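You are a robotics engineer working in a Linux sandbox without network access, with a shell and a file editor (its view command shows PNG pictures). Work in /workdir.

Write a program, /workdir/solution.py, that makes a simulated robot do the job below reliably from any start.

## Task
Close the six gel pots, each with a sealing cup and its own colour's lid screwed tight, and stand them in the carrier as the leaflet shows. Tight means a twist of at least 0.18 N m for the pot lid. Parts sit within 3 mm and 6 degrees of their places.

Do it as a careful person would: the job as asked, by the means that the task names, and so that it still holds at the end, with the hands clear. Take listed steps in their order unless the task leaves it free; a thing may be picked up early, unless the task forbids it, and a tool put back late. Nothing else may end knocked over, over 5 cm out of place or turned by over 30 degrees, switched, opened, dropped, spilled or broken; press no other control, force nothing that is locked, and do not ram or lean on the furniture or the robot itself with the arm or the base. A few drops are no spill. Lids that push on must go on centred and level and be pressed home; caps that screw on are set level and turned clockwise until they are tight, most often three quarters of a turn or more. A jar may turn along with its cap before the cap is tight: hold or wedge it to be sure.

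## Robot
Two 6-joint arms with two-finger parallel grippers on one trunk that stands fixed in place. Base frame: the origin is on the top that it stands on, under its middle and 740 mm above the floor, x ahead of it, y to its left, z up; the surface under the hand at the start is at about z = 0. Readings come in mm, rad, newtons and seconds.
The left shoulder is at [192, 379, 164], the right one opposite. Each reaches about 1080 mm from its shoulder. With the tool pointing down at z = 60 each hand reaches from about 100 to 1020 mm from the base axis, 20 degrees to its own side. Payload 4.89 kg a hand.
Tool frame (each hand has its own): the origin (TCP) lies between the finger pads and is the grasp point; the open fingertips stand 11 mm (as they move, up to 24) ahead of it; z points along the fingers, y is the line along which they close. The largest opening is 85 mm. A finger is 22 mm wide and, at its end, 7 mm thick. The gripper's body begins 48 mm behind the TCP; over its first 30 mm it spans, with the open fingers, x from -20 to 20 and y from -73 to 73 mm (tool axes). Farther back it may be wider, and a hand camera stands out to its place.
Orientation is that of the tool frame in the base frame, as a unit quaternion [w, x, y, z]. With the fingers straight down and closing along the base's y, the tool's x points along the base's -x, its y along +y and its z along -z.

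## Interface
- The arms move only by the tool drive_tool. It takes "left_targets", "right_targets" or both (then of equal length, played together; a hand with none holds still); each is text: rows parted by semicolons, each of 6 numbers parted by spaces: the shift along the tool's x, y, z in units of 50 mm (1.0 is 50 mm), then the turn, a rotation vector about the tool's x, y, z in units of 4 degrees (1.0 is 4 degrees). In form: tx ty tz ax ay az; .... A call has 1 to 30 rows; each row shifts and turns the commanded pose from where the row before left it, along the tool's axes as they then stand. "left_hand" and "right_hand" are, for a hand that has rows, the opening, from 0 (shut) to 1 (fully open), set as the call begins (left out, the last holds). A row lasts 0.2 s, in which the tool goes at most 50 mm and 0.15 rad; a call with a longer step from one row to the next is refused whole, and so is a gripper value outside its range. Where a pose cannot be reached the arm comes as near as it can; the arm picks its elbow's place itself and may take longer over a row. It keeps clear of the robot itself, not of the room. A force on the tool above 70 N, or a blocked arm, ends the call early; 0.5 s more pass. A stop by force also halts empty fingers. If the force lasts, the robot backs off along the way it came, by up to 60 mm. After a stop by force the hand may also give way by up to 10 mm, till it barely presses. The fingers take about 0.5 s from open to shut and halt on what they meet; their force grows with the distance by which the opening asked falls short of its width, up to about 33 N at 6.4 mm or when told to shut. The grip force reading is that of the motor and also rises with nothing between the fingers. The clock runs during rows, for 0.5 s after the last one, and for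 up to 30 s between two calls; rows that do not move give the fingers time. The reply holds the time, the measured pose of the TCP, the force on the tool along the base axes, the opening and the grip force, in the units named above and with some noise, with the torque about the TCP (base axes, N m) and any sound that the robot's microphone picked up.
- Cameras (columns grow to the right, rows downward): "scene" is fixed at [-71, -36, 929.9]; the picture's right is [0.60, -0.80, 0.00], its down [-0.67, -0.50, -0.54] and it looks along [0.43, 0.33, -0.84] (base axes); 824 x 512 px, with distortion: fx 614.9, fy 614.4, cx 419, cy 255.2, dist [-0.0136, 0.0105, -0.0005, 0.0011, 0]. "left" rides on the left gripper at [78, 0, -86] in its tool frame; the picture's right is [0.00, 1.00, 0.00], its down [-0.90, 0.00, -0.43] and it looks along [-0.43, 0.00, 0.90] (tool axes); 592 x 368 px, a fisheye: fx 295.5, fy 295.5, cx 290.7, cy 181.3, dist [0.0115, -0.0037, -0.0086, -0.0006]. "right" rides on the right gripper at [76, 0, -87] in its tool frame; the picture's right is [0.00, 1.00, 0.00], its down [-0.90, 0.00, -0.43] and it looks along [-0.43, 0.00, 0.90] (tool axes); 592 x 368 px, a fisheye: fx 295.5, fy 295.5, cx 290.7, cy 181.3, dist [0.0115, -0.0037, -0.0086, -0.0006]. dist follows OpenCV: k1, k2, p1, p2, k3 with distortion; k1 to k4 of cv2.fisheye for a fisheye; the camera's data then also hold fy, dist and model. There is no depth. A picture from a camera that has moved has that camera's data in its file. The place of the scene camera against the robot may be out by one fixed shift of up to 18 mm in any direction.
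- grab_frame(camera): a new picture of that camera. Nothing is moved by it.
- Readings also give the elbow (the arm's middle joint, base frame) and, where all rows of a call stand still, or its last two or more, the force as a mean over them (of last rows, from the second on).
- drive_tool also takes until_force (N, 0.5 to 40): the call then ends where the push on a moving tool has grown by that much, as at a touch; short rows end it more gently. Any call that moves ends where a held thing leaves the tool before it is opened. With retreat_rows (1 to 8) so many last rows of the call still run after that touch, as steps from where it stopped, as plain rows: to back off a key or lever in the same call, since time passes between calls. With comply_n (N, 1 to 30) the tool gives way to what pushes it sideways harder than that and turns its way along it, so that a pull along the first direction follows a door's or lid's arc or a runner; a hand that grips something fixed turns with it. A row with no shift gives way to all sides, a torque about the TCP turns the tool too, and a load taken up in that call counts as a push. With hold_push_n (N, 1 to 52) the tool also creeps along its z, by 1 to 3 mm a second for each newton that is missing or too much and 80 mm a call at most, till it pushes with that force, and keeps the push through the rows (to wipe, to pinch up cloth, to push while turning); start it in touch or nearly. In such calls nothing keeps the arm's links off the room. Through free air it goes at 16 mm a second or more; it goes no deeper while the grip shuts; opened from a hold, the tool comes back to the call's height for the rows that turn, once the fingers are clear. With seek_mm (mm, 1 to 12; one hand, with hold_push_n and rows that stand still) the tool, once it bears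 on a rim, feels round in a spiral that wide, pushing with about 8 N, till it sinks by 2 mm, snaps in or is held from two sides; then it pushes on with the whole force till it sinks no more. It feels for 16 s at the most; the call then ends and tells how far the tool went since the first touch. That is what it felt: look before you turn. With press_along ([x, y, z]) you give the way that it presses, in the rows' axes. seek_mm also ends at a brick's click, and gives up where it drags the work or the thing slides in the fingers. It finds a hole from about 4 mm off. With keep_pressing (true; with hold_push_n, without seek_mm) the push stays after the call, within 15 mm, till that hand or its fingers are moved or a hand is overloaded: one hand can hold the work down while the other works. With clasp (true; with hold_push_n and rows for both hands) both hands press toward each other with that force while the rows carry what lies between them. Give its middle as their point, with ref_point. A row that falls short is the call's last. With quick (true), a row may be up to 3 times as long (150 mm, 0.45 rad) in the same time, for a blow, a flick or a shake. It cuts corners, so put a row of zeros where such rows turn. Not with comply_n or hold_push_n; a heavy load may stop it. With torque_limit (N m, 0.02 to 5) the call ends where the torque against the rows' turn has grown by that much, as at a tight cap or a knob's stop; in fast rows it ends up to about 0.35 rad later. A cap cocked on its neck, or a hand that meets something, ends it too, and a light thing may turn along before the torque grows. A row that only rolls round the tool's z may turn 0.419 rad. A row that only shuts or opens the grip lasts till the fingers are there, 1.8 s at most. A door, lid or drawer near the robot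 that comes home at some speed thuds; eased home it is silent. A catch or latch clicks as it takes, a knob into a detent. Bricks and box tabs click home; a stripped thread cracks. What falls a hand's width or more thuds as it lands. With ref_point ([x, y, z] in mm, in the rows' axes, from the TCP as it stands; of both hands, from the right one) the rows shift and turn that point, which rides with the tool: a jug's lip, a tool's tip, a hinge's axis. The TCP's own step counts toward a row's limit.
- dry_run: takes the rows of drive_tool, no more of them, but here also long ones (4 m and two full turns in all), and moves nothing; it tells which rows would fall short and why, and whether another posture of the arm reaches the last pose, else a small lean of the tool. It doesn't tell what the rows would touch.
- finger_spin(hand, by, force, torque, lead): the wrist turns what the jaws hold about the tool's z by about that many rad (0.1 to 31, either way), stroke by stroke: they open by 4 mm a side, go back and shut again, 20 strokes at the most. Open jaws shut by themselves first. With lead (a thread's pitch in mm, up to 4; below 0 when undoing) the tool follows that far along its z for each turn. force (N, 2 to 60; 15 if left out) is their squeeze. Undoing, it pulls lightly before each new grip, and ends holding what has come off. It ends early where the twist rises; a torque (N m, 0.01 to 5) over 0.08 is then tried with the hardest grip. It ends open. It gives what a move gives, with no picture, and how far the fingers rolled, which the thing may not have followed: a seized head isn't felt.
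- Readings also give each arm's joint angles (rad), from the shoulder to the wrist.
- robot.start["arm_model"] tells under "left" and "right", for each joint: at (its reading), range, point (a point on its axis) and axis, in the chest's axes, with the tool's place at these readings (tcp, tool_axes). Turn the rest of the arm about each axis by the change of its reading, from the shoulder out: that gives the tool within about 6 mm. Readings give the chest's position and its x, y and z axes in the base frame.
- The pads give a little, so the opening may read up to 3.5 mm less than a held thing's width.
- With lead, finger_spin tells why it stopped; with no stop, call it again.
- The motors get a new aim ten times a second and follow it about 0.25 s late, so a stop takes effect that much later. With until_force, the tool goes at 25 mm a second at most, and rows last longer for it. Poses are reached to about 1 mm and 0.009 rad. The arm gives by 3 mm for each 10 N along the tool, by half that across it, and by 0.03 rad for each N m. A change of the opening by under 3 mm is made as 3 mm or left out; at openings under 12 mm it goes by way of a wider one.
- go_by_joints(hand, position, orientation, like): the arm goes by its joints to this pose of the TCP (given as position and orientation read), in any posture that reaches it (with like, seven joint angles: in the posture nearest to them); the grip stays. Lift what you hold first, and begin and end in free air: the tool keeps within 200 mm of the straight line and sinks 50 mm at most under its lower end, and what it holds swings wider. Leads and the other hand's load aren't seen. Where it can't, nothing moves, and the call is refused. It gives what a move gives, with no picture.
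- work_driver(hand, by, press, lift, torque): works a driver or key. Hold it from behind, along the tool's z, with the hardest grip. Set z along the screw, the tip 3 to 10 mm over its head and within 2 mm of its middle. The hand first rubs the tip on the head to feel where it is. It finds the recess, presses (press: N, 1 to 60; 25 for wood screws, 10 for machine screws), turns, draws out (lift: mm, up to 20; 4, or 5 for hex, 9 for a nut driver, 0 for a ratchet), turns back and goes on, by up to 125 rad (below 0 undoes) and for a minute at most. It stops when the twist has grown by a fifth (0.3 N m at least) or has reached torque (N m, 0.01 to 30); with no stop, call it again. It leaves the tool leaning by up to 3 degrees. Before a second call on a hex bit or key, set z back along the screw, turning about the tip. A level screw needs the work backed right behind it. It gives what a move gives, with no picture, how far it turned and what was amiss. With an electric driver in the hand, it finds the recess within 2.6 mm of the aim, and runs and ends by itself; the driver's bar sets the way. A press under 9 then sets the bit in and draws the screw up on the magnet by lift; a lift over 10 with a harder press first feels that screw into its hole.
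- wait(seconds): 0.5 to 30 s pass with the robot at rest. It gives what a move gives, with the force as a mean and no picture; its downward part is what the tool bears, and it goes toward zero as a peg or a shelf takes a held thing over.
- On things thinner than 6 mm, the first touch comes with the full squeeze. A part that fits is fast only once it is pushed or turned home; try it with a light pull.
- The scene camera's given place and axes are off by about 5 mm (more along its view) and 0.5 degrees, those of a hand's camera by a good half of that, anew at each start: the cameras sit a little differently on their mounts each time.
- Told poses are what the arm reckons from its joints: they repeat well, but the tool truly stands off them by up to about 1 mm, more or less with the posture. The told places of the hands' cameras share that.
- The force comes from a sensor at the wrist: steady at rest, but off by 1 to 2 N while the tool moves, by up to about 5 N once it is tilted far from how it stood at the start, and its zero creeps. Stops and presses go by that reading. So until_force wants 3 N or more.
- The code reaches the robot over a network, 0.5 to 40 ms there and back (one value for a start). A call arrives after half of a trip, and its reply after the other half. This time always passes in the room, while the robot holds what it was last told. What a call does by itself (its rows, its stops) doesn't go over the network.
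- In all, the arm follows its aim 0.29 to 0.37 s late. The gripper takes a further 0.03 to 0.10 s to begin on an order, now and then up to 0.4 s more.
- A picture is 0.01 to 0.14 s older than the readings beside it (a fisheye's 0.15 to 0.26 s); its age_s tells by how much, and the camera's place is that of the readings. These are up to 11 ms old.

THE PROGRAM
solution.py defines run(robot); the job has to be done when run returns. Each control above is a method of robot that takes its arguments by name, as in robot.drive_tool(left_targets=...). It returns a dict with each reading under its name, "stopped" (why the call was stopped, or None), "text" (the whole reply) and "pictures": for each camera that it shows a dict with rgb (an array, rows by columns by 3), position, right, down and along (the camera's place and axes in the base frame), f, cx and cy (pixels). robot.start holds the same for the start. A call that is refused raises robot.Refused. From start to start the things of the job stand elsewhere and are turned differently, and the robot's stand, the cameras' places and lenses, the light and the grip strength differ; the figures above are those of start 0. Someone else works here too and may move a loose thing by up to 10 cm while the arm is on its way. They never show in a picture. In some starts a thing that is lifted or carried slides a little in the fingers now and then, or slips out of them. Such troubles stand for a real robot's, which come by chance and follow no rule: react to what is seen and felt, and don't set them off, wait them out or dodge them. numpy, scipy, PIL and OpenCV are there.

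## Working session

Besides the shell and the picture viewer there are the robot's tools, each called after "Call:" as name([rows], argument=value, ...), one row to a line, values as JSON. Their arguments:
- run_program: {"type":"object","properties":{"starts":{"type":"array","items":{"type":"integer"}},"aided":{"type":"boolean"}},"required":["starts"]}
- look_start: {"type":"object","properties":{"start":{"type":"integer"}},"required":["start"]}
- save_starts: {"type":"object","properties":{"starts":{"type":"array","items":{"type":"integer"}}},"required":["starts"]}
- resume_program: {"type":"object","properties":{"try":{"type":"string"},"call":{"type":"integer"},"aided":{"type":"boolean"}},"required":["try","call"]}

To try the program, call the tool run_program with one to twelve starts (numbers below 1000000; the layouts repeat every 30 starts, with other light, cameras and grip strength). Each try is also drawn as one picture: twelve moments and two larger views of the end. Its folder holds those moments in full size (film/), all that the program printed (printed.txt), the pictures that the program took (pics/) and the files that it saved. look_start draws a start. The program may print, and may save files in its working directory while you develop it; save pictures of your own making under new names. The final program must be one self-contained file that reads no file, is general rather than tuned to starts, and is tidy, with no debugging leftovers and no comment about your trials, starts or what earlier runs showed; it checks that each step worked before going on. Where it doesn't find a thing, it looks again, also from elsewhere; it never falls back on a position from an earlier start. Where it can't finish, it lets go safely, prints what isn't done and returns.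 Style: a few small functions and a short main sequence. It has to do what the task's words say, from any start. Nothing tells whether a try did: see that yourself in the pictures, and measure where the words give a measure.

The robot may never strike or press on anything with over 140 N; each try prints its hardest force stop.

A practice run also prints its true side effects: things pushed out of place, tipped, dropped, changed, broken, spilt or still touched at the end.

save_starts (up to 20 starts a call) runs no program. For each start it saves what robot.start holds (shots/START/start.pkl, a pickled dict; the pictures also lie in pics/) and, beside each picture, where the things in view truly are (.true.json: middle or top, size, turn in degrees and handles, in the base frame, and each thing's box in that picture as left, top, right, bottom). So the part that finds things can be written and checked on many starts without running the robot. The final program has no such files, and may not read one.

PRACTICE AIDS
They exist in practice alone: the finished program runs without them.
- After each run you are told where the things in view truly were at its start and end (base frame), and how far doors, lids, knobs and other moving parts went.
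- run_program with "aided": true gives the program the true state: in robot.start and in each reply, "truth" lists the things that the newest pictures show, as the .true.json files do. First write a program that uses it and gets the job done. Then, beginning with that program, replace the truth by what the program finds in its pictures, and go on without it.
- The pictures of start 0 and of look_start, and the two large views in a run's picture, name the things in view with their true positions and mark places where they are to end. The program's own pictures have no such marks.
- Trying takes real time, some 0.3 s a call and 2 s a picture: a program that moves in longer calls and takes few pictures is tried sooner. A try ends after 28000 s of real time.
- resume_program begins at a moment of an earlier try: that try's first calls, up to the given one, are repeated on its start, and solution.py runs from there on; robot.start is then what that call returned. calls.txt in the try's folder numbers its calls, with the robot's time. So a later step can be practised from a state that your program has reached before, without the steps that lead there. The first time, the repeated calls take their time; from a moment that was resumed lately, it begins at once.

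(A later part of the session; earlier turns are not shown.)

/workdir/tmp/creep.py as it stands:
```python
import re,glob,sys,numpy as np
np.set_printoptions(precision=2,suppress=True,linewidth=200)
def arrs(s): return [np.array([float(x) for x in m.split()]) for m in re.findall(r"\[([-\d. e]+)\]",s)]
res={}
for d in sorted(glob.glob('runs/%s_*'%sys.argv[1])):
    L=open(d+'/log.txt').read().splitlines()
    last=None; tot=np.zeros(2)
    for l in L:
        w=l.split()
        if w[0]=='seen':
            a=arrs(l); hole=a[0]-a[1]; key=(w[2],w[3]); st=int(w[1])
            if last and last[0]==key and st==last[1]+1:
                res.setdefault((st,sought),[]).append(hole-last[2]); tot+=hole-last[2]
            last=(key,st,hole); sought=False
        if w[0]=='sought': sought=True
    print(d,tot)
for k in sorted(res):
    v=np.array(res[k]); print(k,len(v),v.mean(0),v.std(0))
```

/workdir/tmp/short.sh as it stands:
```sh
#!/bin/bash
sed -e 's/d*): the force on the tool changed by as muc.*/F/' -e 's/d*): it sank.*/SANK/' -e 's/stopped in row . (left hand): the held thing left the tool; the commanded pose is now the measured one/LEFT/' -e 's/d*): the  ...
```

Call:
run_program(starts=[6,11,12,15,17,19,20,23,27,29,35,46], aided=true)

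```text
start 6: the program ran to its end; ended at 1130 s after 701 calls; force stops 0; side effects: none; picture: runs/023_start6/film.png
truly, at the start (base frame, mm): peach gel pot middle [450.0, 480.0, 26.0], turned -115.0 degrees; sealing cup middle [286.0, 665.0, 11.0], turned -44.0 degrees; peach gel pot middle [375.0, 550.0, 26.0], turned -90.0 degrees; sealing cup middle [270.0, -43.0, 12.0], turned 66.0 degrees; lime gel pot middle [450.0, 620.0, 26.0], turned -65.0 degrees; sealing cup middle [298.0, 531.0, 12.0], turned -90.0 degrees; lime gel pot middle [375.0, 480.0, 26.0], turned -115.0 degrees; sealing cup middle [265.0, 67.0, 12.0], turned 92.0 degrees; plum gel pot middle [557.0, 645.0, 18.0], turned 110.0 degrees; sealing cup middle [216.0, 538.0, 12.0], turned 74.0 degrees; plum gel pot middle [375.0, 620.0, 26.0], turned -65.0 degrees; sealing cup middle [204.0, 161.0, 12.0], turned 141.0 degrees; pot lid middle [450.0, 50.0, 15.0], turned -90.0 degrees; pot lid middle [375.0, -20.0, 15.0], turned -90.0 degrees; pot lid middle [450.0, 120.0, 15.0], turned -90.0 degrees; pot lid middle [375.0, 50.0, 15.0], turned -90.0 degrees
truly, at the end (base frame, mm): peach gel pot middle [414.0, 379.0, 32.0], turned -115.0 degrees; peach gel pot middle [336.0, 378.0, 32.0], turned -45.0 degrees; lime gel pot middle [337.0, 300.0, 32.0], turned -66.0 degrees; lime gel pot middle [414.0, 301.0, 32.0], turned -68.0 degrees; plum gel pot middle [338.0, 221.0, 32.0], turned 117.0 degrees; plum gel pot middle [415.0, 223.0, 32.0], turned -66.0 degrees; pot lid middle [414.0, 379.0, 48.0], turned 174.0 degrees; pot lid middle [336.0, 378.0, 48.0], turned 174.0 degrees; pot lid middle [414.0, 301.0, 48.0], turned -138.0 degrees; pot lid middle [337.0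, 300.0, 48.0], turned -141.0 degrees; pot lid middle [338.0, 221.0, 48.0], turned -70.0 degrees; pot lid middle [415.0, 223.0, 48.0], turned -141.0 degrees; pot carrier middle [368.0, 300.0, 16.0], turned -89.0 degrees; body gel board middle [360.0, 300.0, 4.0], turned -90.0 degrees; leaflet middle [636.0, 297.0, 133.0], turned -91.0 degrees

start 11: the program ran to its end; ended at 1111 s after 725 calls; force stops 0; side effects: none; picture: runs/023_start11/film.png
truly, at the start (base frame, mm): peach gel pot middle [490.0, 508.0, 26.0], turned 135.0 degrees; sealing cup middle [298.0, 465.0, 12.0], turned -90.0 degrees; peach gel pot middle [375.0, 550.0, 26.0], turned -90.0 degrees; sealing cup middle [298.0, 135.0, 12.0], turned -90.0 degrees; lime gel pot middle [536.0, 593.0, 23.0], turned 3.0 degrees; sealing cup middle [231.0, 472.0, 12.0], turned 30.0 degrees; lime gel pot middle [375.0, 480.0, 26.0], turned -115.0 degrees; sealing cup middle [202.0, 109.0, 12.0], turned 77.0 degrees; plum gel pot middle [464.0, 648.0, 26.0], turned -94.0 degrees; sealing cup middle [224.0, 578.0, 12.0], turned 84.0 degrees; plum gel pot middle [375.0, 620.0, 26.0], turned -65.0 degrees; sealing cup middle [277.0, 27.0, 12.0], turned 151.0 degrees; pot lid middle [484.0, 51.0, 15.0], turned -101.0 degrees; pot lid middle [375.0, -20.0, 15.0], turned -90.0 degrees; pot lid middle [450.0, 120.0, 15.0], turned -90.0 degrees; pot lid middle [292.0, -76.0, 12.0], turned 116.0 degrees
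truly, at the end (base frame, mm): peach gel pot middle [420.0, 380.0, 32.0], turned 135.0 degrees; peach gel pot middle [342.0, 380.0, 32.0], turned -41.0 degrees; lime gel pot middle [342.0, 302.0, 32.0], turned 2.0 degrees; lime gel pot middle [420.0, 302.0, 32.0], turned -70.0 degrees; plum gel pot middle [342.0, 225.0, 32.0], turned -94.0 degrees; plum gel pot middle [420.0, 224.0, 32.0], turned -68.0 degrees; pot lid middle [420.0, 380.0, 48.0], turned 163.0 degrees; pot lid middle [342.0, 380.0, 48.0], turned 180.0 degrees; pot lid middle [420.0, 302.0, 48.0], turned -176.0 degrees; pot lid middle [342.0, 302.0, 48.0], turned 19.0 degrees; pot lid middle [342.0, 225.0, 48.0], turned 177.0 degrees; pot lid middle [420.0, 224.0, 48.0], turned 176.0 degrees; pot carrier middle [373.0, 302.0, 16.0], turned -90.0 degrees; body gel board middle [361.0, 300.0, 4.0], turned -90.0 degrees; leaflet middle [635.0, 300.0, 133.0], turned -90.0 degrees

start 12: the program ran to its end; ended at 1447 s after 957 calls; force stops 0; side effects: none; picture: runs/023_start12/film.png
truly, at the start (base frame, mm): peach gel pot middle [492.0, 531.0, 26.0], turned 169.0 degrees; sealing cup middle [256.0, 525.0, 12.0], turned 38.0 degrees; peach gel pot middle [375.0, 550.0, 26.0], turned -90.0 degrees; sealing cup middle [222.0, 141.0, 12.0], turned -88.0 degrees; lime gel pot middle [568.0, 624.0, 18.0], turned -62.0 degrees; sealing cup middle [229.0, 613.0, 12.0], turned 15.0 degrees; lime gel pot middle [375.0, 480.0, 26.0], turned -115.0 degrees; sealing cup middle [305.0, 115.0, 12.0], turned -11.0 degrees; plum gel pot middle [462.0, 658.0, 26.0], turned -113.0 degrees; sealing cup middle [298.0, 597.0, 12.0], turned -90.0 degrees; plum gel pot middle [375.0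, 620.0, 26.0], turned -65.0 degrees; sealing cup middle [208.0, 35.0, 12.0], turned -85.0 degrees; pot lid middle [450.0, 50.0, 15.0], turned -90.0 degrees; pot lid middle [294.0, -83.0, 11.0], turned -34.0 degrees; pot lid middle [485.0, 128.0, 15.0], turned 51.0 degrees; pot lid middle [375.0, 50.0, 15.0], turned -90.0 degrees
truly, at the end (base frame, mm): peach gel pot middle [344.0, 377.0, 32.0], turned 174.0 degrees; peach gel pot middle [422.0, 377.0, 32.0], turned -40.0 degrees; lime gel pot middle [343.0, 299.0, 32.0], turned -57.0 degrees; lime gel pot middle [421.0, 298.0, 32.0], turned -67.0 degrees; plum gel pot middle [342.0, 119.0, 26.0], turned -111.0 degrees; plum gel pot middle [420.0, 220.0, 32.0], turned -87.0 degrees; pot lid middle [422.0, 377.0, 48.0], turned -170.0 degrees; pot lid middle [344.0, 377.0, 48.0], turned -71.0 degrees; pot lid middle [421.0, 298.0, 48.0], turned -42.0 degrees; pot lid middle [343.0, 299.0, 48.0], turned -175.0 degrees; pot lid middle [342.0, 119.0, 45.0], turned 27.0 degrees; pot lid middle [420.0, 220.0, 48.0], turned -135.0 degrees; pot carrier middle [374.0, 299.0, 16.0], turned -90.0 degrees; body gel board middle [361.0, 300.0, 4.0], turned -90.0 degrees; leaflet middle [643.0, 331.0, 133.0], turned -90.0 degrees
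Stopped: no plum lid is to be seen
Not done: the plum place of the near row lacks its lid

start 15: the program ran to its end; ended at 1140 s after 727 calls; force stops 0; side effects: none; picture: runs/023_start15/film.png
truly, at the start (base frame, mm): peach gel pot middle [450.0, 480.0, 26.0], turned -115.0 degrees; sealing cup middle [298.0, 465.0, 12.0], turned -90.0 degrees; peach gel pot middle [375.0, 550.0, 26.0], turned -90.0 degrees; sealing cup middle [229.0, 5.0, 12.0], turned 31.0 degrees; lime gel pot middle [462.0, 653.0, 26.0], turned 108.0 degrees; sealing cup middle [300.0, 581.0, 12.0], turned -105.0 degrees; lime gel pot middle [375.0, 480.0, 26.0], turned -115.0 degrees; sealing cup middle [198.0, 143.0, 11.0], turned 99.0 degrees; plum gel pot middle [492.0, 565.0, 26.0], turned -71.0 degrees; sealing cup middle [218.0, 534.0, 12.0], turned -76.0 degrees; plum gel pot middle [375.0, 620.0, 26.0], turned -65.0 degrees; sealing cup middle [298.0, 3.0, 12.0], turned -90.0 degrees; pot lid middle [501.0, 24.0, 15.0], turned -63.0 degrees; pot lid middle [375.0, -20.0, 15.0], turned -90.0 degrees; pot lid middle [450.0, 120.0, 15.0], turned -90.0 degrees; pot lid middle [302.0, -82.0, 11.0], turned 67.0 degrees
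truly, at the end (base frame, mm): peach gel pot middle [418.0, 381.0, 32.0], turned -112.0 degrees; peach gel pot middle [340.0, 381.0, 32.0], turned -46.0 degrees; lime gel pot middle [340.0, 303.0, 32.0], turned 115.0 degrees; lime gel pot middle [418.0, 303.0, 32.0], turned -72.0 degrees; plum gel pot middle [418.0, 225.0, 32.0], turned -56.0 degrees; plum gel pot middle [340.0, 225.0, 32.0], turned -65.0 degrees; pot lid middle [418.0, 381.0, 48.0], turned -152.0 degrees; pot lid middle [340.0, 381.0, 48.0], turned 180.0 degrees; pot lid middle [418.0, 303.0, 48.0], turned 174.0 degrees; pot lid middle [340.0, 303.0, 48.0], turned -22.0 degrees; pot lid middle [340.0, 225.0, 48.0], turned -164.0 degrees; pot lid middle [418.0, 225.0, 48.0], turned 179.0 degrees; pot carrier middle [371.0, 303.0, 16.0], turned -90.0 degrees; body gel board middle [360.0, 300.0, 4.0], turned -90.0 degrees; leaflet middle [647.0, 353.0, 133.0], turned -90.0 degrees

start 17: the program ran to its end; ended at 1035 s after 674 calls; force stops 0; side effects: none; picture: runs/023_start17/film.png
truly, at the start (base frame, mm): peach gel pot middle [481.0, 500.0, 26.0], turned -131.0 degrees; sealing cup middle [229.0, 622.0, 12.0], turned 84.0 degrees; peach gel pot middle [375.0, 550.0, 26.0], turned -90.0 degrees; sealing cup middle [261.0, 133.0, 12.0], turned -79.0 degrees; lime gel pot middle [584.0, 662.0, 18.0], turned -21.0 degrees; sealing cup middle [241.0, 469.0, 12.0], turned 81.0 degrees; lime gel pot middle [375.0, 480.0, 26.0], turned -115.0 degrees; sealing cup middle [295.0, 39.0, 12.0], turned -86.0 degrees; plum gel pot middle [488.0, 585.0, 26.0], turned 150.0 degrees; sealing cup middle [298.0, 597.0, 12.0], turned -90.0 degrees; plum gel pot middle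 [375.0, 620.0, 26.0], turned -65.0 degrees; sealing cup middle [301.0, -73.0, 9.0], turned 35.0 degrees; pot lid middle [450.0, 50.0, 15.0], turned -90.0 degrees; pot lid middle [375.0, -20.0, 15.0], turned -90.0 degrees; pot lid middle [450.0, 120.0, 15.0], turned -90.0 degrees; pot lid middle [375.0, 50.0, 15.0], turned -90.0 degrees
truly, at the end (base frame, mm): peach gel pot middle [414.0, 378.0, 32.0], turned -136.0 degrees; peach gel pot middle [336.0, 379.0, 32.0], turned -48.0 degrees; lime gel pot middle [335.0, 301.0, 32.0], turned -24.0 degrees; lime gel pot middle [413.0, 301.0, 32.0], turned -68.0 degrees; plum gel pot middle [412.0, 222.0, 32.0], turned 148.0 degrees; plum gel pot middle [336.0, 222.0, 32.0], turned -67.0 degrees; pot lid middle [414.0, 378.0, 48.0], turned 171.0 degrees; pot lid middle [336.0, 379.0, 48.0], turned 174.0 degrees; pot lid middle [413.0, 301.0, 48.0], turned -139.0 degrees; pot lid middle [335.0, 301.0, 48.0], turned -142.0 degrees; pot lid middle [336.0, 222.0, 48.0], turned -151.0 degrees; pot lid middle [412.0, 222.0, 48.0], turned -141.0 degrees; pot carrier middle [367.0, 300.0, 16.0], turned -90.0 degrees; body gel board middle [360.0, 300.0, 4.0], turned -90.0 degrees; leaflet middle [641.0, 304.0, 133.0], turned -89.0 degrees

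start 19: the program ran to its end; ended at 1144 s after 719 calls; force stops 0; side effects: none; picture: runs/023_start19/film.png
truly, at the start (base frame, mm): peach gel pot middle [450.0, 480.0, 26.0], turned -115.0 degrees; sealing cup middle [300.0, 646.0, 12.0], turned -164.0 degrees; peach gel pot middle [375.0, 550.0, 26.0], turned -90.0 degrees; sealing cup middle [298.0, 135.0, 12.0], turned -90.0 degrees; lime gel pot middle [486.0, 675.0, 23.0], turned 51.0 degrees; sealing cup middle [211.0, 477.0, 12.0], turned -41.0 degrees; lime gel pot middle [375.0, 480.0, 26.0], turned -115.0 degrees; sealing cup middle [214.0, 124.0, 12.0], turned 163.0 degrees; plum gel pot middle [518.0, 558.0, 26.0], turned 79.0 degrees; sealing cup middle [251.0, 563.0, 12.0], turned -25.0 degrees; plum gel pot middle [375.0, 620.0, 26.0], turned -65.0 degrees; sealing cup middle [301.0, 57.0, 12.0], turned -50.0 degrees; pot lid middle [446.0, 20.0, 15.0], turned 100.0 degrees; pot lid middle [353.0, -58.0, 15.0], turned -143.0 degrees; pot lid middle [487.0, 132.0, 15.0], turned -82.0 degrees; pot lid middle [375.0, 50.0, 15.0], turned -90.0 degrees
truly, at the end (base frame, mm): peach gel pot middle [417.0, 381.0, 32.0], turned -117.0 degrees; peach gel pot middle [339.0, 380.0, 32.0], turned -48.0 degrees; lime gel pot middle [339.0, 303.0, 32.0], turned 47.0 degrees; lime gel pot middle [417.0, 302.0, 32.0], turned -67.0 degrees; plum gel pot middle [417.0, 223.0, 32.0], turned 77.0 degrees; plum gel pot middle [339.0, 224.0, 32.0], turned -65.0 degrees; pot lid middle [417.0, 381.0, 48.0], turned 5.0 degrees; pot lid middle [339.0, 380.0, 48.0], turned 121.0 degrees; pot lid middle [417.0, 302.0, 48.0], turned -173.0 degrees; pot lid middle [339.0, 303.0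, 48.0], turned 176.0 degrees; pot lid middle [339.0, 224.0, 48.0], turned -97.0 degrees; pot lid middle [417.0, 223.0, 48.0], turned -143.0 degrees; pot carrier middle [370.0, 302.0, 16.0], turned -90.0 degrees; body gel board middle [360.0, 300.0, 4.0], turned -90.0 degrees; leaflet middle [635.0, 300.0, 133.0], turned -90.0 degrees

start 20: the program ran to its end; ended at 1098 s after 731 calls; force stops 0; side effects: none; picture: runs/023_start20/film.png
truly, at the start (base frame, mm): peach gel pot middle [450.0, 480.0, 26.0], turned -115.0 degrees; sealing cup middle [291.0, 563.0, 12.0], turned -102.0 degrees; peach gel pot middle [375.0, 550.0, 26.0], turned -90.0 degrees; sealing cup middle [210.0, 56.0, 12.0], turned -96.0 degrees; lime gel pot middle [567.0, 636.0, 18.0], turned 56.0 degrees; sealing cup middle [284.0, 650.0, 12.0], turned 141.0 degrees; lime gel pot middle [375.0, 480.0, 26.0], turned -115.0 degrees; sealing cup middle [231.0, 123.0, 12.0], turned -101.0 degrees; plum gel pot middle [450.0, 550.0, 26.0], turned -90.0 degrees; sealing cup middle [211.0, 486.0, 12.0], turned -45.0 degrees; plum gel pot middle [375.0, 620.0, 26.0], turned -65.0 degrees; sealing cup middle [244.0, -72.0, 9.0], turned -11.0 degrees; pot lid middle [450.0, 50.0, 15.0], turned -90.0 degrees; pot lid middle [375.0, -20.0, 15.0], turned -90.0 degrees; pot lid middle [450.0, 120.0, 15.0], turned -90.0 degrees; pot lid middle [375.0, 50.0, 15.0], turned -90.0 degrees
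truly, at the end (base frame, mm): peach gel pot middle [417.0, 381.0, 32.0], turned -142.0 degrees; peach gel pot middle [339.0, 381.0, 32.0], turned -47.0 degrees; lime gel pot middle [339.0, 302.0, 32.0], turned 58.0 degrees; lime gel pot middle [417.0, 303.0, 32.0], turned -110.0 degrees; plum gel pot middle [417.0, 225.0, 32.0], turned -91.0 degrees; plum gel pot middle [339.0, 224.0, 32.0], turned -64.0 degrees; pot lid middle [417.0, 381.0, 48.0], turned -177.0 degrees; pot lid middle [339.0, 381.0, 48.0], turned 175.0 degrees; pot lid middle [417.0, 303.0, 48.0], turned -136.0 degrees; pot lid middle [339.0, 302.0, 48.0], turned -142.0 degrees; pot lid middle [339.0, 224.0, 48.0], turned 178.0 degrees; pot lid middle [417.0, 225.0, 48.0], turned -140.0 degrees; pot carrier middle [370.0, 302.0, 16.0], turned -90.0 degrees; body gel board middle [360.0, 300.0, 4.0], turned -90.0 degrees; leaflet middle [634.0, 305.0, 133.0], turned -90.0 degrees

start 23: the program ran to its end; ended at 1130 s after 711 calls; force stops 0; side effects: none; picture: runs/023_start23/film.png
truly, at the start (base frame, mm): peach gel pot middle [450.0, 480.0, 26.0], turned -115.0 degrees; sealing cup middle [242.0, 439.0, 12.0], turned -13.0 degrees; peach gel pot middle [375.0, 550.0, 26.0], turned -90.0 degrees; sealing cup middle [227.0, 182.0, 12.0], turned -124.0 degrees; lime gel pot middle [450.0, 620.0, 26.0], turned -65.0 degrees; sealing cup middle [259.0, 556.0, 12.0], turned -66.0 degrees; lime gel pot middle [497.0, 344.0, 26.0], turned -88.0 degrees; sealing cup middle [229.0, 33.0, 12.0], turned 163.0 degrees; plum gel pot middle [545.0, 655.0, 18.0], turned -6.0 degrees; sealing cup middle [296.0, 653.0, 12.0], turned -96.0 degrees; plum gel pot middle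 [371.0, 636.0, 26.0], turned -24.0 degrees; sealing cup middle [298.0, 3.0, 12.0], turned -90.0 degrees; pot lid middle [387.0, -32.0, 15.0], turned 98.0 degrees; pot lid middle [304.0, -82.0, 11.0], turned 23.0 degrees; pot lid middle [450.0, 120.0, 15.0], turned -90.0 degrees; pot lid middle [375.0, 50.0, 15.0], turned -90.0 degrees
truly, at the end (base frame, mm): peach gel pot middle [419.0, 379.0, 32.0], turned -117.0 degrees; peach gel pot middle [341.0, 380.0, 32.0], turned -85.0 degrees; lime gel pot middle [341.0, 301.0, 32.0], turned -68.0 degrees; lime gel pot middle [419.0, 301.0, 32.0], turned -87.0 degrees; plum gel pot middle [341.0, 224.0, 32.0], turned -7.0 degrees; plum gel pot middle [418.0, 224.0, 32.0], turned -22.0 degrees; pot lid middle [419.0, 379.0, 48.0], turned 3.0 degrees; pot lid middle [341.0, 380.0, 48.0], turned -68.0 degrees; pot lid middle [419.0, 301.0, 48.0], turned 179.0 degrees; pot lid middle [341.0, 301.0, 48.0], turned 173.0 degrees; pot lid middle [341.0, 224.0, 48.0], turned 7.0 degrees; pot lid middle [418.0, 224.0, 48.0], turned -135.0 degrees; pot carrier middle [372.0, 301.0, 16.0], turned -90.0 degrees; body gel board middle [360.0, 300.0, 4.0], turned -90.0 degrees; leaflet middle [635.0, 300.0, 133.0], turned -90.0 degrees

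start 27: the program ran to its end; ended at 1181 s after 740 calls; force stops 0; side effects: none; picture: runs/023_start27/film.png
truly, at the start (base frame, mm): peach gel pot middle [496.0, 482.0, 26.0], turned -2.0 degrees; sealing cup middle [282.0, 674.0, 9.0], turned 86.0 degrees; peach gel pot middle [375.0, 550.0, 26.0], turned -90.0 degrees; sealing cup middle [204.0, -20.0, 12.0], turned 178.0 degrees; lime gel pot middle [496.0, 633.0, 26.0], turned -149.0 degrees; sealing cup middle [252.0, 609.0, 12.0], turned 82.0 degrees; lime gel pot middle [375.0, 480.0, 26.0], turned -115.0 degrees; sealing cup middle [233.0, 166.0, 12.0], turned -6.0 degrees; plum gel pot middle [450.0, 550.0, 26.0], turned -90.0 degrees; sealing cup middle [220.0, 476.0, 12.0], turned 114.0 degrees; plum gel pot middle [355.0, 672.0, 23.0], turned 165.0 degrees; sealing cup middle [212.0, 52.0, 12.0], turned -153.0 degrees; pot lid middle [450.0, 50.0, 15.0], turned -90.0 degrees; pot lid middle [306.0, -79.0, 11.0], turned 8.0 degrees; pot lid middle [450.0, 120.0, 15.0], turned -90.0 degrees; pot lid middle [366.0, 6.0, 15.0], turned 47.0 degrees
truly, at the end (base frame, mm): peach gel pot middle [420.0, 381.0, 32.0], turned -43.0 degrees; peach gel pot middle [342.0, 382.0, 32.0], turned -91.0 degrees; lime gel pot middle [341.0, 303.0, 32.0], turned -147.0 degrees; lime gel pot middle [419.0, 303.0, 32.0], turned -73.0 degrees; plum gel pot middle [418.0, 226.0, 32.0], turned -93.0 degrees; plum gel pot middle [341.0, 226.0, 32.0], turned 171.0 degrees; pot lid middle [420.0, 381.0, 48.0], turned 176.0 degrees; pot lid middle [342.0, 382.0, 48.0], turned -87.0 degrees; pot lid middle [419.0, 303.0, 48.0], turned -141.0 degrees; pot lid middle [341.0, 303.0, 48.0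], turned -44.0 degrees; pot lid middle [341.0, 226.0, 48.0], turned 23.0 degrees; pot lid middle [418.0, 226.0, 48.0], turned 173.0 degrees; pot carrier middle [372.0, 303.0, 16.0], turned -90.0 degrees; body gel board middle [361.0, 300.0, 4.0], turned -90.0 degrees; leaflet middle [636.0, 310.0, 133.0], turned -91.0 degrees

start 29: the program ran to its end; ended at 1136 s after 716 calls; force stops 0; side effects: none; picture: runs/023_start29/film.png
truly, at the start (base frame, mm): peach gel pot middle [450.0, 480.0, 26.0], turned -115.0 degrees; sealing cup middle [241.0, 513.0, 12.0], turned -84.0 degrees; peach gel pot middle [375.0, 550.0, 26.0], turned -90.0 degrees; sealing cup middle [222.0, 149.0, 12.0], turned 103.0 degrees; lime gel pot middle [515.0, 611.0, 26.0], turned -97.0 degrees; sealing cup middle [208.0, 635.0, 12.0], turned -103.0 degrees; lime gel pot middle [375.0, 480.0, 26.0], turned -115.0 degrees; sealing cup middle [221.0, 57.0, 12.0], turned 3.0 degrees; plum gel pot middle [450.0, 550.0, 26.0], turned -90.0 degrees; sealing cup middle [287.0, 588.0, 12.0], turned -60.0 degrees; plum gel pot middle [364.0, 638.0, 26.0], turned 164.0 degrees; sealing cup middle [232.0, -51.0, 12.0], turned 142.0 degrees; pot lid middle [488.0, 46.0, 15.0], turned 92.0 degrees; pot lid middle [339.0, -80.0, 11.0], turned -5.0 degrees; pot lid middle [450.0, 120.0, 15.0], turned -90.0 degrees; pot lid middle [356.0, 7.0, 15.0], turned -114.0 degrees
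truly, at the end (base frame, mm): peach gel pot middle [421.0, 379.0, 32.0], turned -71.0 degrees; peach gel pot middle [342.0, 379.0, 32.0], turned -70.0 degrees; lime gel pot middle [343.0, 301.0, 32.0], turned -96.0 degrees; lime gel pot middle [421.0, 301.0, 32.0], turned -71.0 degrees; plum gel pot middle [421.0, 223.0, 32.0], turned -87.0 degrees; plum gel pot middle [343.0, 223.0, 32.0], turned 164.0 degrees; pot lid middle [421.0, 379.0, 48.0], turned -3.0 degrees; pot lid middle [342.0, 379.0, 48.0], turned -85.0 degrees; pot lid middle [421.0, 301.0, 48.0], turned 175.0 degrees; pot lid middle [343.0, 301.0, 48.0], turned 154.0 degrees; pot lid middle [343.0, 223.0, 48.0], turned 74.0 degrees; pot lid middle [421.0, 223.0, 48.0], turned 179.0 degrees; pot carrier middle [374.0, 301.0, 16.0], turned -90.0 degrees; body gel board middle [361.0, 300.0, 4.0], turned -90.0 degrees; leaflet middle [642.0, 210.0, 133.0], turned -91.0 degrees

start 35: the program ran to its end; ended at 1222 s after 758 calls; force stops 0; side effects: none; picture: runs/023_start35/film.png
truly, at the start (base frame, mm): peach gel pot middle [499.0, 423.0, 26.0], turned -92.0 degrees; sealing cup middle [197.0, 484.0, 11.0], turned -125.0 degrees; peach gel pot middle [375.0, 550.0, 26.0], turned -90.0 degrees; sealing cup middle [225.0, 102.0, 12.0], turned 128.0 degrees; lime gel pot middle [540.0, 620.0, 22.0], turned 164.0 degrees; sealing cup middle [211.0, 562.0, 12.0], turned 155.0 degrees; lime gel pot middle [375.0, 480.0, 26.0], turned -115.0 degrees; sealing cup middle [305.0, 118.0, 12.0], turned -29.0 degrees; plum gel pot middle [486.0, 737.0, 18.0], turned 65.0 degrees; sealing cup middle [274.0, 638.0, 12.0], turned -127.0 degrees; plum gel pot middle [375.0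, 620.0, 26.0], turned -65.0 degrees; sealing cup middle [267.0, -31.0, 12.0], turned -10.0 degrees; pot lid middle [531.0, 28.0, 12.0], turned -107.0 degrees; pot lid middle [347.0, -65.0, 13.0], turned -118.0 degrees; pot lid middle [450.0, 120.0, 15.0], turned -90.0 degrees; pot lid middle [375.0, 50.0, 15.0], turned -90.0 degrees
truly, at the end (base frame, mm): peach gel pot middle [416.0, 380.0, 32.0], turned -87.0 degrees; peach gel pot middle [337.0, 380.0, 32.0], turned -45.0 degrees; lime gel pot middle [338.0, 302.0, 32.0], turned 169.0 degrees; lime gel pot middle [415.0, 302.0, 32.0], turned -69.0 degrees; plum gel pot middle [339.0, 223.0, 32.0], turned 72.0 degrees; plum gel pot middle [415.0, 223.0, 32.0], turned -66.0 degrees; pot lid middle [416.0, 380.0, 48.0], turned 164.0 degrees; pot lid middle [337.0, 380.0, 48.0], turned 141.0 degrees; pot lid middle [415.0, 302.0, 48.0], turned 176.0 degrees; pot lid middle [338.0, 302.0, 48.0], turned 178.0 degrees; pot lid middle [339.0, 223.0, 48.0], turned -150.0 degrees; pot lid middle [415.0, 223.0, 48.0], turned -139.0 degrees; pot carrier middle [369.0, 301.0, 16.0], turned -90.0 degrees; body gel board middle [360.0, 300.0, 4.0], turned -90.0 degrees; leaflet middle [642.0, 298.0, 133.0], turned -89.0 degrees

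start 46: the program ran to its end; ended at 1062 s after 675 calls; force stops 0; side effects: none; picture: runs/023_start46/film.png
truly, at the start (base frame, mm): peach gel pot middle [450.0, 480.0, 26.0], turned -115.0 degrees; sealing cup middle [294.0, 492.0, 12.0], turned -15.0 degrees; peach gel pot middle [375.0, 550.0, 26.0], turned -90.0 degrees; sealing cup middle [298.0, 135.0, 12.0], turned -90.0 degrees; lime gel pot middle [495.0, 723.0, 18.0], turned -112.0 degrees; sealing cup middle [204.0, 441.0, 12.0], turned 137.0 degrees; lime gel pot middle [375.0, 480.0, 26.0], turned -115.0 degrees; sealing cup middle [287.0, 17.0, 12.0], turned -95.0 degrees; plum gel pot middle [479.0, 607.0, 26.0], turned -134.0 degrees; sealing cup middle [253.0, 617.0, 12.0], turned -170.0 degrees; plum gel pot middle [375.0, 620.0, 26.0], turned -65.0 degrees; sealing cup middle [204.0, -27.0, 12.0], turned 109.0 degrees; pot lid middle [450.0, 50.0, 15.0], turned -90.0 degrees; pot lid middle [375.0, -20.0, 15.0], turned -90.0 degrees; pot lid middle [492.0, 133.0, 15.0], turned -4.0 degrees; pot lid middle [375.0, 50.0, 15.0], turned -90.0 degrees
truly, at the end (base frame, mm): peach gel pot middle [419.0, 379.0, 32.0], turned -117.0 degrees; peach gel pot middle [341.0, 379.0, 32.0], turned -84.0 degrees; lime gel pot middle [341.0, 301.0, 32.0], turned -112.0 degrees; lime gel pot middle [419.0, 300.0, 32.0], turned -71.0 degrees; plum gel pot middle [341.0, 223.0, 32.0], turned -134.0 degrees; plum gel pot middle [419.0, 222.0, 32.0], turned -9.0 degrees; pot lid middle [419.0, 379.0, 48.0], turned 180.0 degrees; pot lid middle [341.0, 379.0, 48.0], turned -178.0 degrees; pot lid middle [419.0, 300.0, 48.0], turned -99.0 degrees; pot lid middle [341.0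, 301.0, 48.0], turned -144.0 degrees; pot lid middle [341.0, 223.0, 48.0], turned -138.0 degrees; pot lid middle [419.0, 222.0, 48.0], turned -132.0 degrees; pot carrier middle [372.0, 300.0, 16.0], turned -90.0 degrees; body gel board middle [361.0, 300.0, 4.0], turned -90.0 degrees; leaflet middle [635.0, 264.0, 133.0], turned -91.0 degrees
```

```bash
cd /workdir; grep -n -B12 -A22 "binds" runs/023_start12/log.txt | bash tmp/short.sh | head -80; for d in runs/023_*; do echo "== $d"; grep -E "SETBACK|SOUND|!stop|missed|survey" $d/log.txt | grep -v "stood level" | bash tmp/short.sh | head -12; done
```

```text
== runs/023_start11
survey [6, 6, 6]
== runs/023_start12
survey [6, 6, 6]
 !stop LEFT [477.9 389.4 105.8] 0.0
SETBACK the plum pot slipped out of the fingers [477.9 389.4 105.8] 0.0
SETBACK the plum pot isn't where it was [428.6 356.9 150.3] 85.2
SETBACK the plum lid rests on the rim [342.6 218.8 72.6] 51.6
SETBACK the plum lid isn't where it was [286.7 127.1 149.8] 85.2
 missed [-0.3 -0.2 4.8] 0.0 
SETBACK the fingers missed the peach lid [294.5 -82.8 76.8] 63.1
survey [0, 0, 0]
SETBACK no plum lid is to be seen [290.5 -20.4 280.2] 85.2
survey [0, 0, 0]
SETBACK no plum lid is to be seen [417.3 663.3 280.4] 85.2
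== runs/023_start15
survey [6, 6, 6]
== runs/023_start17
survey [6, 6, 6]
== runs/023_start19
survey [6, 6, 6]
SETBACK the plum lid isn't where it was [312.5 117.7 149.3] 85.1
== runs/023_start20
survey [6, 6, 6]
 !stop LEFT [373.7 479.6 87.9] 4.3
SETBACK the lime pot slipped out of the fingers [373.7 479.6 87.9] 4.3
 !stop LEFT [321.9 161.3 105.6] 42.5
SETBACK the white cup slipped out of the fingers [321.9 161.3 105.6] 42.5
SETBACK the white cup isn't where it was [264.5 167.1 150.2] 85.0
 !stop LEFT [365.2 445.1 106. ] 42.9
SETBACK the white cup slipped out of the fingers [365.2 445.1 106. ] 42.9
SETBACK the white cup isn't where it was [337.4 406.2 150.3] 85.0
== runs/023_start23
survey [6, 6, 6]
== runs/023_start27
survey [6, 5, 6]
SETBACK the fingers missed the peach pot [496.9 481.8 138. ] 61.2
SETBACK the peach pot isn't where it was [456.8 439. 150.3] 85.3
== runs/023_start29
survey [6, 6, 6]
SETBACK the white cup isn't where it was [309.1 497.1 138.1] 85.3
survey [0, 1, 6]
SETBACK the white cup isn't where it was [309.5 496.6 138.7] 85.3
survey [0, 1, 6]
== runs/023_start35
survey [6, 6, 6]
 missed [-0.4 -0.6 0.2] 0.0 
SETBACK the fingers missed the peach lid [351.2 1.6 77.2] 63.2
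SETBACK the peach lid isn't where it was [267.9 -1.1 149.9] 85.2
== runs/023_start46
survey [6, 5, 6]
== runs/023_start6
survey [6, 6, 6]
SETBACK the white cup isn't where it was [366.2 512.2 138.9] 85.2
```

```bash
cd /workdir && grep -n -B6 -A14 "rests on the rim" runs/023_start12/log.txt | bash tmp/short.sh; echo; grep -n -B2 -A8 "slipped" runs/023_start12/log.txt | bash tmp/short.sh; echo;  grep -n -B3 -A5 "slipped" runs/023_start20/log.txt | bash tmp/short.sh; echo; grep -n -B3 -A5 "isn't where" runs/023_start29/log.txt runs/023_start6/log.txt runs/023_start19/log.txt -h | bash tmp/short.sh; ls runs/023_start12/film
```

```text
129- seen 3 peach 0 [422.2 377.8] -hole [0.8 0.5] 1.0 cup[421. 377. 47.] pot[421. 378. 32.] lid[421. 378. 48.]
130-grasp plum lid [502.3 -28. 8. ] [0. 0.] att [0. 0. 0.] 1.0 
131- in hand [0. 0. 0.1] 1.0 true [386.4 221.2 86.5] 51.6
132- seen 2 plum 1 [343.6 221.9] -hole [0.7 0.8] 1.0 pot[341. 222. 32.] cup[341. 222. 47.]
133- lowered [-0.2 0.1 6.2] [-0.3 0.6 0.7] ): the force on the too
134- sought [-0.7 -3.1 6.4] [0.8 0.7 0.4] SANK
135:SETBACK the plum lid rests on the rim [342.6 218.8 72.6] 51.6
136- set down plum lid [-0.3 -0.3 33.5] 51.6
137-SETBACK the plum lid isn't where it was [286.7 127.1 149.8] 85.2
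138-grasp peach lid [295.3 -83.3 8. ] [0. 0.] att [0. 0. 0.] 1.0 lid[294. -83. 11.]t9
139- missed [-0.3 -0.2 4.8] 0.0 
140-SETBACK the fingers missed the peach lid [294.5 -82.8 76.8] 63.1
141-grasp peach lid [ 296. -104.1 0. ] [0. 0.] att [-45. 0. 0.] 1.0 lid[ 295. -104. 7.]
142- in hand [ 0.8 -0.2 1.2] 1.0 true lid[385. 377. 87.] [385.8 377.3 85.7] 52.4
143- seen 2 peach 1 [343.7 377.1] -hole [-0.1 0.5] 1.0 pot[341. 377. 32.] cup[341. 377. 47.]
144- lowered [ 0.2 -0.3 8.7] [0.2 0.8 0.2] ): the force on the too
145- sought [-0.2 -2. 3.5] [-0.1 0.8 0.5] SANK
146- twist 0.12 [ 0.1 -2.1 8. ] by 241 at [-0.8 1.6 -1.8] [-5.6 2.8 12.5] pot[343. 377. 32.]y173 cup[344. 377. 47.]y20 lid[343. 377. 49.]y137
147- twist 0.2 [-1. 0.8 24.9] by 208 at [-0.7 0.5 -2.3] [-0.9 -0.5 -0.3] d): the torque grew by pot[344. 377. 32.]y175 cup[344. 377. 47.]y21 lid[344. 377. 48.]y-70
148- twist 0.27 [ 0.7 -1.1 27.5] by 1 at [0. 0.4 0.4] [-0.1 0.1 2.1] ): the torque grew by t pot[344. 377. 32.]y174 cup[344. 377. 47.]y21 lid[344. 377. 48.]y-71
149- seen 3 peach 1 [345.2 377.5] -hole [0.6 0.4] 1.0 pot[344. 377. 32.] cup[344. 377. 47.] lid[344. 377. 48.]

18-grasp plum pot [377.5 620.2 8. ] [0. 0.] att [0. 0. 0.] 0.96 pot[375. 620. 26.]
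19- !stop LEFT [477.9 389.4 105.8] 0.0
20:SETBACK the plum pot slipped out of the fingers [477.9 389.4 105.8] 0.0
21-SETBACK the plum pot isn't where it was [428.6 356.9 150.3] 85.2
22-grasp plum pot [463.3 468. 8. ] [0. 0.] att [30. 0. 0.] 0.98 pot[460. 467. 26.]
23- in hand [ 0. -0.2 -0.3] 0.97 true pot[456. 221. 87.]t1 [458.1 221.4 87.2] 49.6
24- seen 0 plum 0 [416.5 221.9] -hole [-0.1 -0.1] 0.93 
25- lowered [ 0.4 -0.2 -0.5] [-0.4 -0.2 0.9] d): the force on the to
26- seen 1 plum 0 [416.9 221. ] -hole [-0.6 -0.2] 1.0 pot[414. 222. 32.]
27-grasp plum pot [463.8 658.2 8. ] [0. 0.] att [0. 0. 0.] 1.0 pot[462. 658. 26.]
28- in hand [-0. 0.3 0.5] 1.0 true pot[377. 221. 88.]t1 [379. 221.3 87.9] 49.6

2-survey [6, 6, 6]
3-grasp lime pot [374.3 480.2 8. ] [0. 0.] att [-45. 0. 0.] 0.96 pot[375. 480. 26.]
4- !stop LEFT [373.7 479.6 87.9] 4.3
5:SETBACK the lime pot slipped out of the fingers [373.7 479.6 87.9] 4.3
6-grasp lime pot [368.4 473.6 8. ] [0. 0.] att [0. 0. 0.] 0.98 pot[369. 473. 26.]
7- in hand [-0. 0.6 1. ] 1.0 true pot[457. 301. 87.]t1 [456.8 300.9 87.1] 49.5
8- seen 0 lime 0 [414.3 300.5] -hole [-0.3 -0.1] 0.97 
9- lowered [-0.3 0.1 1. ] [0. 0. 1.4] d): the force on the to
10- seen 1 lime 0 [414.4 300.9] -hole [-0.3 0.6] 1.0 pot[414. 301. 32.]
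--
35- seen 1 lime 1 [337.5 300.9] -hole [0.5 0.3] 1.0 pot[337. 300. 32.]
36-grasp white cup [230.5 122.6 8. ] [0. 0.] att [15. 0. 0.] 1.0 cup[231. 123. 12.]
37- !stop LEFT [321.9 161.3 105.6] 42.5
38:SETBACK the white cup slipped out of the fingers [321.9 161.3 105.6] 42.5
39-SETBACK the white cup isn't where it was [264.5 167.1 150.2] 85.0
40-grasp white cup [255.1 135.3 8. ] [0. 0.] att [0. 0. 0.] 1.0 cup[256. 136. 12.]
41- in hand [0.8 0.1 0. ] 0.98 true cup[458. 299. 85.]t1 [457.5 299.4 84.8] 44.1
42- seen 1 lime 0 [414.2 300.9] -hole [-0.4 0.7] 1.0 pot[414. 301. 32.]
43- lowered [0.3 0.4 3.5] [0.1 0.7 1.3] ): the force on the too
--
48- seen 2 lime 0 [414.7 301.5] -hole [-0.1 1.1] 1.0 pot[415. 301. 32.] cup[415. 301. 47.]
49-grasp white cup [290.6 562.8 8. ] [0. 0.] att [0. 0. 0.] 1.0 cup[291. 563. 12.]
50- !stop LEFT [365.2 445.1 106. ] 42.9
51:SETBACK the white cup slipped out of the fingers [365.2 445.1 106. ] 42.9
52-SETBACK the white cup isn't where it was [337.4 406.2 150.3] 85.0
53-grasp white cup [338.1 514.7 8. ] [0. 0.] att [0. 0. 0.] 1.0 cup[338. 515. 12.]
54- in hand [ 0. -0.4 0.3] 1.0 true cup[379. 301. 84.] [379.4 301.1 83.5] 44.5
55- seen 1 lime 1 [337.5 301. ] -hole [0.5 0.2] 1.0 pot[337. 300. 32.]
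56- lowered [ 0.2 -0.2 5.4] [ 0.6 -0.6 0.1] ): the force on the too

66- pressed 33 [-1.9 1.9 33.1] [-0.5 0.9 -0.1] 33.7
67- cup at [-0.3 0.5 -0. ] [-0.5 0.1] 1.0 pot[337. 222. 32.] cup[337. 222. 47.]
68- seen 2 plum 1 [338.4 222.6] -hole [-0.5 0.3] 1.0 pot[337. 222. 32.] cup[337. 222. 47.]
69:SETBACK the white cup isn't where it was [309.1 497.1 138.1] 85.3
70-grasp white cup [209.6 635.1 8. ] [0. 0.] att [0. 0. 0.] 1.0 cup[208. 635. 12.]
71- in hand [ 0.9 0. -0.6] 0.96 true cup[457. 378. 85.]t1 [458.6 378.3 84.5] 44.5
72- seen 1 peach 0 [417.6 378.4] -hole [0.9 0. ] 1.0 pot[416. 378. 32.]
73- lowered [ 0. -0.5 2.9] [ 0.7 -0.5 0.4] d): the force on the to
74- cup touch [ 0.1 -0.4 3.8] 35.7
--
77- cup at [-0.1 0.2 -0.2] [-0.4 -0.6] 1.0 pot[416. 379. 32.] cup[415. 379. 47.]
78- seen 2 peach 0 [417.2 379. ] -hole [0.4 0.4] 1.0 pot[416. 379. 32.] cup[415. 379. 47.]
79-survey [0, 1, 6]
80:SETBACK the white cup isn't where it was [309.5 496.6 138.7] 85.3
81-survey [0, 1, 6]
82-grasp white cup [242.7 512.9 8. ] [0. 0.] att [-3. 0.7 14. ] 1.0 cup[241. 513. 12.]
83-SETBACK the white cup has to be stood level and taken afresh [253.1 512. 79. ] 44.9
84- set down white cup [ 0.5 -0.3 -0.2] 44.9
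85-grasp white cup [341.6 510.4 8. ] [0. 0.] att [0. 0. 0.] 1.0 cup[340. 510. 12.]
--
59- pressed 33 [-1.1 0.8 31.8] [-0.3 0.6 0.1] 32.8
60- cup at [-0.3 0.3 -0.1] [-0.2 0.1] 1.0 cup[412. 222. 47.] pot[413. 221. 32.]
61- seen 2 plum 0 [413.6 221.6] -hole [-0.3 1.3] 1.0 cup[412. 222. 47.] pot[413. 221. 32.]
62:SETBACK the white cup isn't where it was [366.2 512.2 138.9] 85.2
63-grasp white cup [217.4 538.6 8. ] [0. 0.] att [ 7. -1.7 13.9] 1.0 cup[216. 538. 12.]
64-SETBACK the white cup has to be stood level and taken afresh [227. 540.3 77.9] 45.2
65- set down white cup [-0. -0. -0.3] 45.2
66-grasp white cup [299. 531.6 8. ] [0. 0.] att [0. 0. 0.] 1.0 cup[298. 531. 12.]
67- in hand [-0.6 -0.1 0.7] 0.93 true cup[377. 219. 83.]t1 [378.1 219. 83.1] 45.6
--
93- pressed 33 [-1.3 0.4 31.2] [-0.5 0.2 -0.2] 32.6
94- cup at [-0.2 0.4 0.5] [-0.2 0.2] 1.0 pot[337. 378. 32.] cup[337. 379. 47.]
95- seen 2 peach 1 [336.7 379. ] -hole [-0.3 0.3] 1.0 pot[337. 378. 32.] cup[337. 379. 47.]
96:SETBACK the plum lid isn't where it was [312.5 117.7 149.3] 85.1
97-grasp lime lid [486.7 132. 8. ] [0. 0.] att [0. 0. 0.] 1.0 lid[487. 132. 15.]
98- in hand [ 0.5 -0. -0.7] 1.0 true lid[457. 300. 89.]t1 [456.8 300.5 88.7] 51.5
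99- seen 2 lime 0 [415.7 301.1] -hole [0.8 0.6] 1.0 cup[416. 301. 47.] pot[416. 301. 32.]
100- lowered [-0.4 0.2 8.1] [-0.1 0. 0.3] ): the force on the too
101- sought [-1.4 -2.4 3.1] [0.1 0.3 0.2] SANK
00_0s.png
01_56s.png
02_92s.png
03_146s.png
04_228s.png
05_351s.png
06_481s.png
07_664s.png
08_824s.png
09_1021s.png
10_1193s.png
11_1447s.png
```

```bash
cd /workdir && python tmp/creep.py 023; python tmp/rel.py 023 | grep -E "^(cup|lid)"; grep -h "lowered" runs/023_*/log.txt | wc -l; grep -h -B3 "sought" runs/023_*/log.txt | grep -E "seen|lowered|sought" | awk '{printf "%s ", ($1=="seen"? $2 : $0); if ($1=="sought") print ""}' | bash tmp/short.sh | sed 's/\] \[[^]]*\] ): the force on the too/]/'; grep -h "cup at" runs/023_*/log.txt | wc -l
```

```text
runs/023_start11 [4.6 1.4]
runs/023_start12 [ 5.7 -2.2]
runs/023_start15 [0.9 2.3]
runs/023_start17 [-3.7  1.2]
runs/023_start19 [0.3 3.2]
runs/023_start20 [1.9 1.1]
runs/023_start23 [2.3 1.4]
runs/023_start27 [3.7 3.4]
runs/023_start29 [3.5 0.1]
runs/023_start35 [-0.6 -0.3]
runs/023_start46 [ 4.3 -0.8]
runs/023_start6 [-3.1 -1.5]
(1, False) 68 [-0.03 -0.11] [0.28 0.25]
(1, True) 4 [-2.67 -1.38] [2.16 0.6 ]
(2, False) 72 [ 0.01 -0.  ] [0.22 0.2 ]
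(3, False) 32 [0.41 0.29] [0.38 0.25]
(3, True) 39 [0.48 0.35] [0.48 0.43]
216
2 lowered [-0.2 -0.5 8.7] sought [-1.1 0.3 3.5] [0.5 0.4 1. ] SANK
2 lowered [ 0.7 -0.1 8.5] sought [ 1.2 -1.7 3.7] [0. 2.3 0.7] SANK
2 lowered [ 0.3 -0.2 8.2] sought [ 1.1 -2.6 3.9] [-0.4 2.2 0.7] SANK
2 lowered [ 0.1 -0.7 8.6] sought [-1.5 0.1 3.5] [0.4 0.9 0.5] SANK
2 lowered [-0.2 -0.3 8.4] sought [-1.4 0.4 4. ] [-0.4 0.8 2.3] SANK
2 lowered [ 0.2 -0.2 8.2] sought [-0.8 -1.3 3.2] [0.3 1. 0.4] SANK
2 lowered [ 0.1 -0.4 8.3] sought [-1.5 -2.2 3.4] [0.4 0.8 0. ] SANK
2 lowered [-0.2 0.1 6.2] sought [-0.7 -3.1 6.4] [0.8 0.7 0.4] SANK
2 lowered [ 0.2 -0.3 8.7] sought [-0.2 -2. 3.5] [-0.1 0.8 0.5] SANK
2 lowered [ 0.4 -0.2 8.5] sought [ 0.9 -0.4 3.7] [ 1.2 -0.3 1.1] SANK
2 lowered [-0.1 0.1 8.6] sought [ 0.2 -2.2 3.6] [1.1 0.6 0.3] SANK
2 lowered [-0.3 -0.4 8.7] sought [1.2 0.7 3.5] [0.7 0.7 1.4] SANK
2 lowered [0.7 0.2 8.4] sought [-1.2 -0.6 3.2] [-0.8 2. 8.9] 
2 lowered [0.3 0.1 8.3] sought [-0.5 -1.8 3.5] [1.4 0.4 0.6] SANK
0 lowered [-0.3 -0.3 7.2] sought [-1.1 -0.9 0.3] [-6.5 -0.3 7.5] 
2 lowered [ 0.4 -0.3 8.2] sought [-2. 1.2 3.1] [ 0.5 -0.1 1.6] SANK
2 lowered [-0.4 0.2 8.1] sought [-1.4 -2.4 3.1] [0.1 0.3 0.2] SANK
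2 lowered [0.5 0.1 8. ] sought [-0.6 2.2 3. ] [0.1 0.1 1.1] SANK
2 lowered [ 0.5 -0.4 8.2] sought [-1.8 -3.3 3.6] [-0.3 -0.1 0.5] SANK
2 lowered [0.1 0.4 9.5] sought [-2.3 0.3 3.7] [ 0. -1.8 1.1] SANK
2 lowered [0.3 0.1 7.7] sought [-1.6 -0.7 3.3] [ 0.9 -0.6 2.2] SANK
2 lowered [0.5 0.2 8.1] sought [-1.7 0. 3.1] [ 1.4 -0.1 1.2] SANK
2 lowered [0.7 0.2 8.3] sought [ 0.3 -2.4 3.5] [-0.5 0.4 1. ] SANK
2 lowered [ 0.4 -0.2 8.6] sought [-1.7 -2.7 3.2] [ 0.1 -0.1 -0.1] SANK
2 lowered [0.3 0.2 8.4] sought [-3.5 -2. 3.7] [0.6 0.7 1.4] SANK
2 lowered [ 0.5 -0.1 8.9] sought [-1.7 -0.9 3.7] [-0.1 -0.1 0.8] SANK
2 lowered [ 0.7 -0.4 8.5] sought [-0.6 -1.6 3.8] [-0.3 0.9 2.4] SANK
2 lowered [0.7 0.3 8.8] sought [-2.9 -1.7 3.4] [1.9 0.6 0.6] SANK
2 lowered [0.9 0. 7.8] sought [-1.3 -0.9 2.8] [-0.4 0.5 0.5] SANK
2 lowered [0. 0. 7.5] sought [ 0.2 -2. 3. ] [-1.2 -0.5 1.3] SANK
2 lowered [ 0.7 -0.3 8.1] sought [-3.8 -1.2 2.8] [2.5 1.5 6.1] 
2 lowered [0.7 0. 9.7] sought [-0.9 0.3 3.1] [0.2 0. 0.8] SANK
2 lowered [ 0.2 -0.5 9.2] sought [-3.4 -4.1 4.2] [0. 0.1 0.4] SANK
2 lowered [0.9 0.2 7.9] sought [ 0.1 -2.3 3.2] [-0.8 0.2 -0.1] SANK
2 lowered [ 0.1 -0.2 8.9] sought [-3.4 -0.7 4.5] [-1.4 -0.7 1.3] SANK
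2 lowered [ 0.5 -0. 8.4] sought [-3.6 -1.1 4. ] [0.1 0.5 0.2] SANK
0 lowered [-0. -0.1 8.7] sought [-3.2 -0.2 2.3] [ 0.5 0. -0.2] SANK
2 lowered [ 0. -0.1 8.5] sought [-3.8 0.9 3.7] [ 0.9 -0.8 0.6] SANK
2 lowered [0.2 0.5 7.6] sought [-0.7 -2.9 3.1] [0.3 0.3 0.7] SANK
2 lowered [0.3 0.2 7.5] sought [-0.3 -2.5 3.2] [-0.6 1.8 1. ] SANK
0 lowered [ 0.1 -0.3 8.9] sought [-1.3 -1.6 2. ] [-0.2 -0.4 -0.2] SANK
0 lowered [0.7 0.4 6.2] sought [-4.5 -1.1 -1.6] [-4.7 4. 9.1] 
2 lowered [0.7 0.1 8.1] sought [-0.5 -2.8 3.5] [0.6 1.7 0.5] SANK
2 lowered [ 0.5 -0.3 8.1] sought [0.4 2.3 3.5] [ 0.6 -1.6 0.8] SANK
72
```

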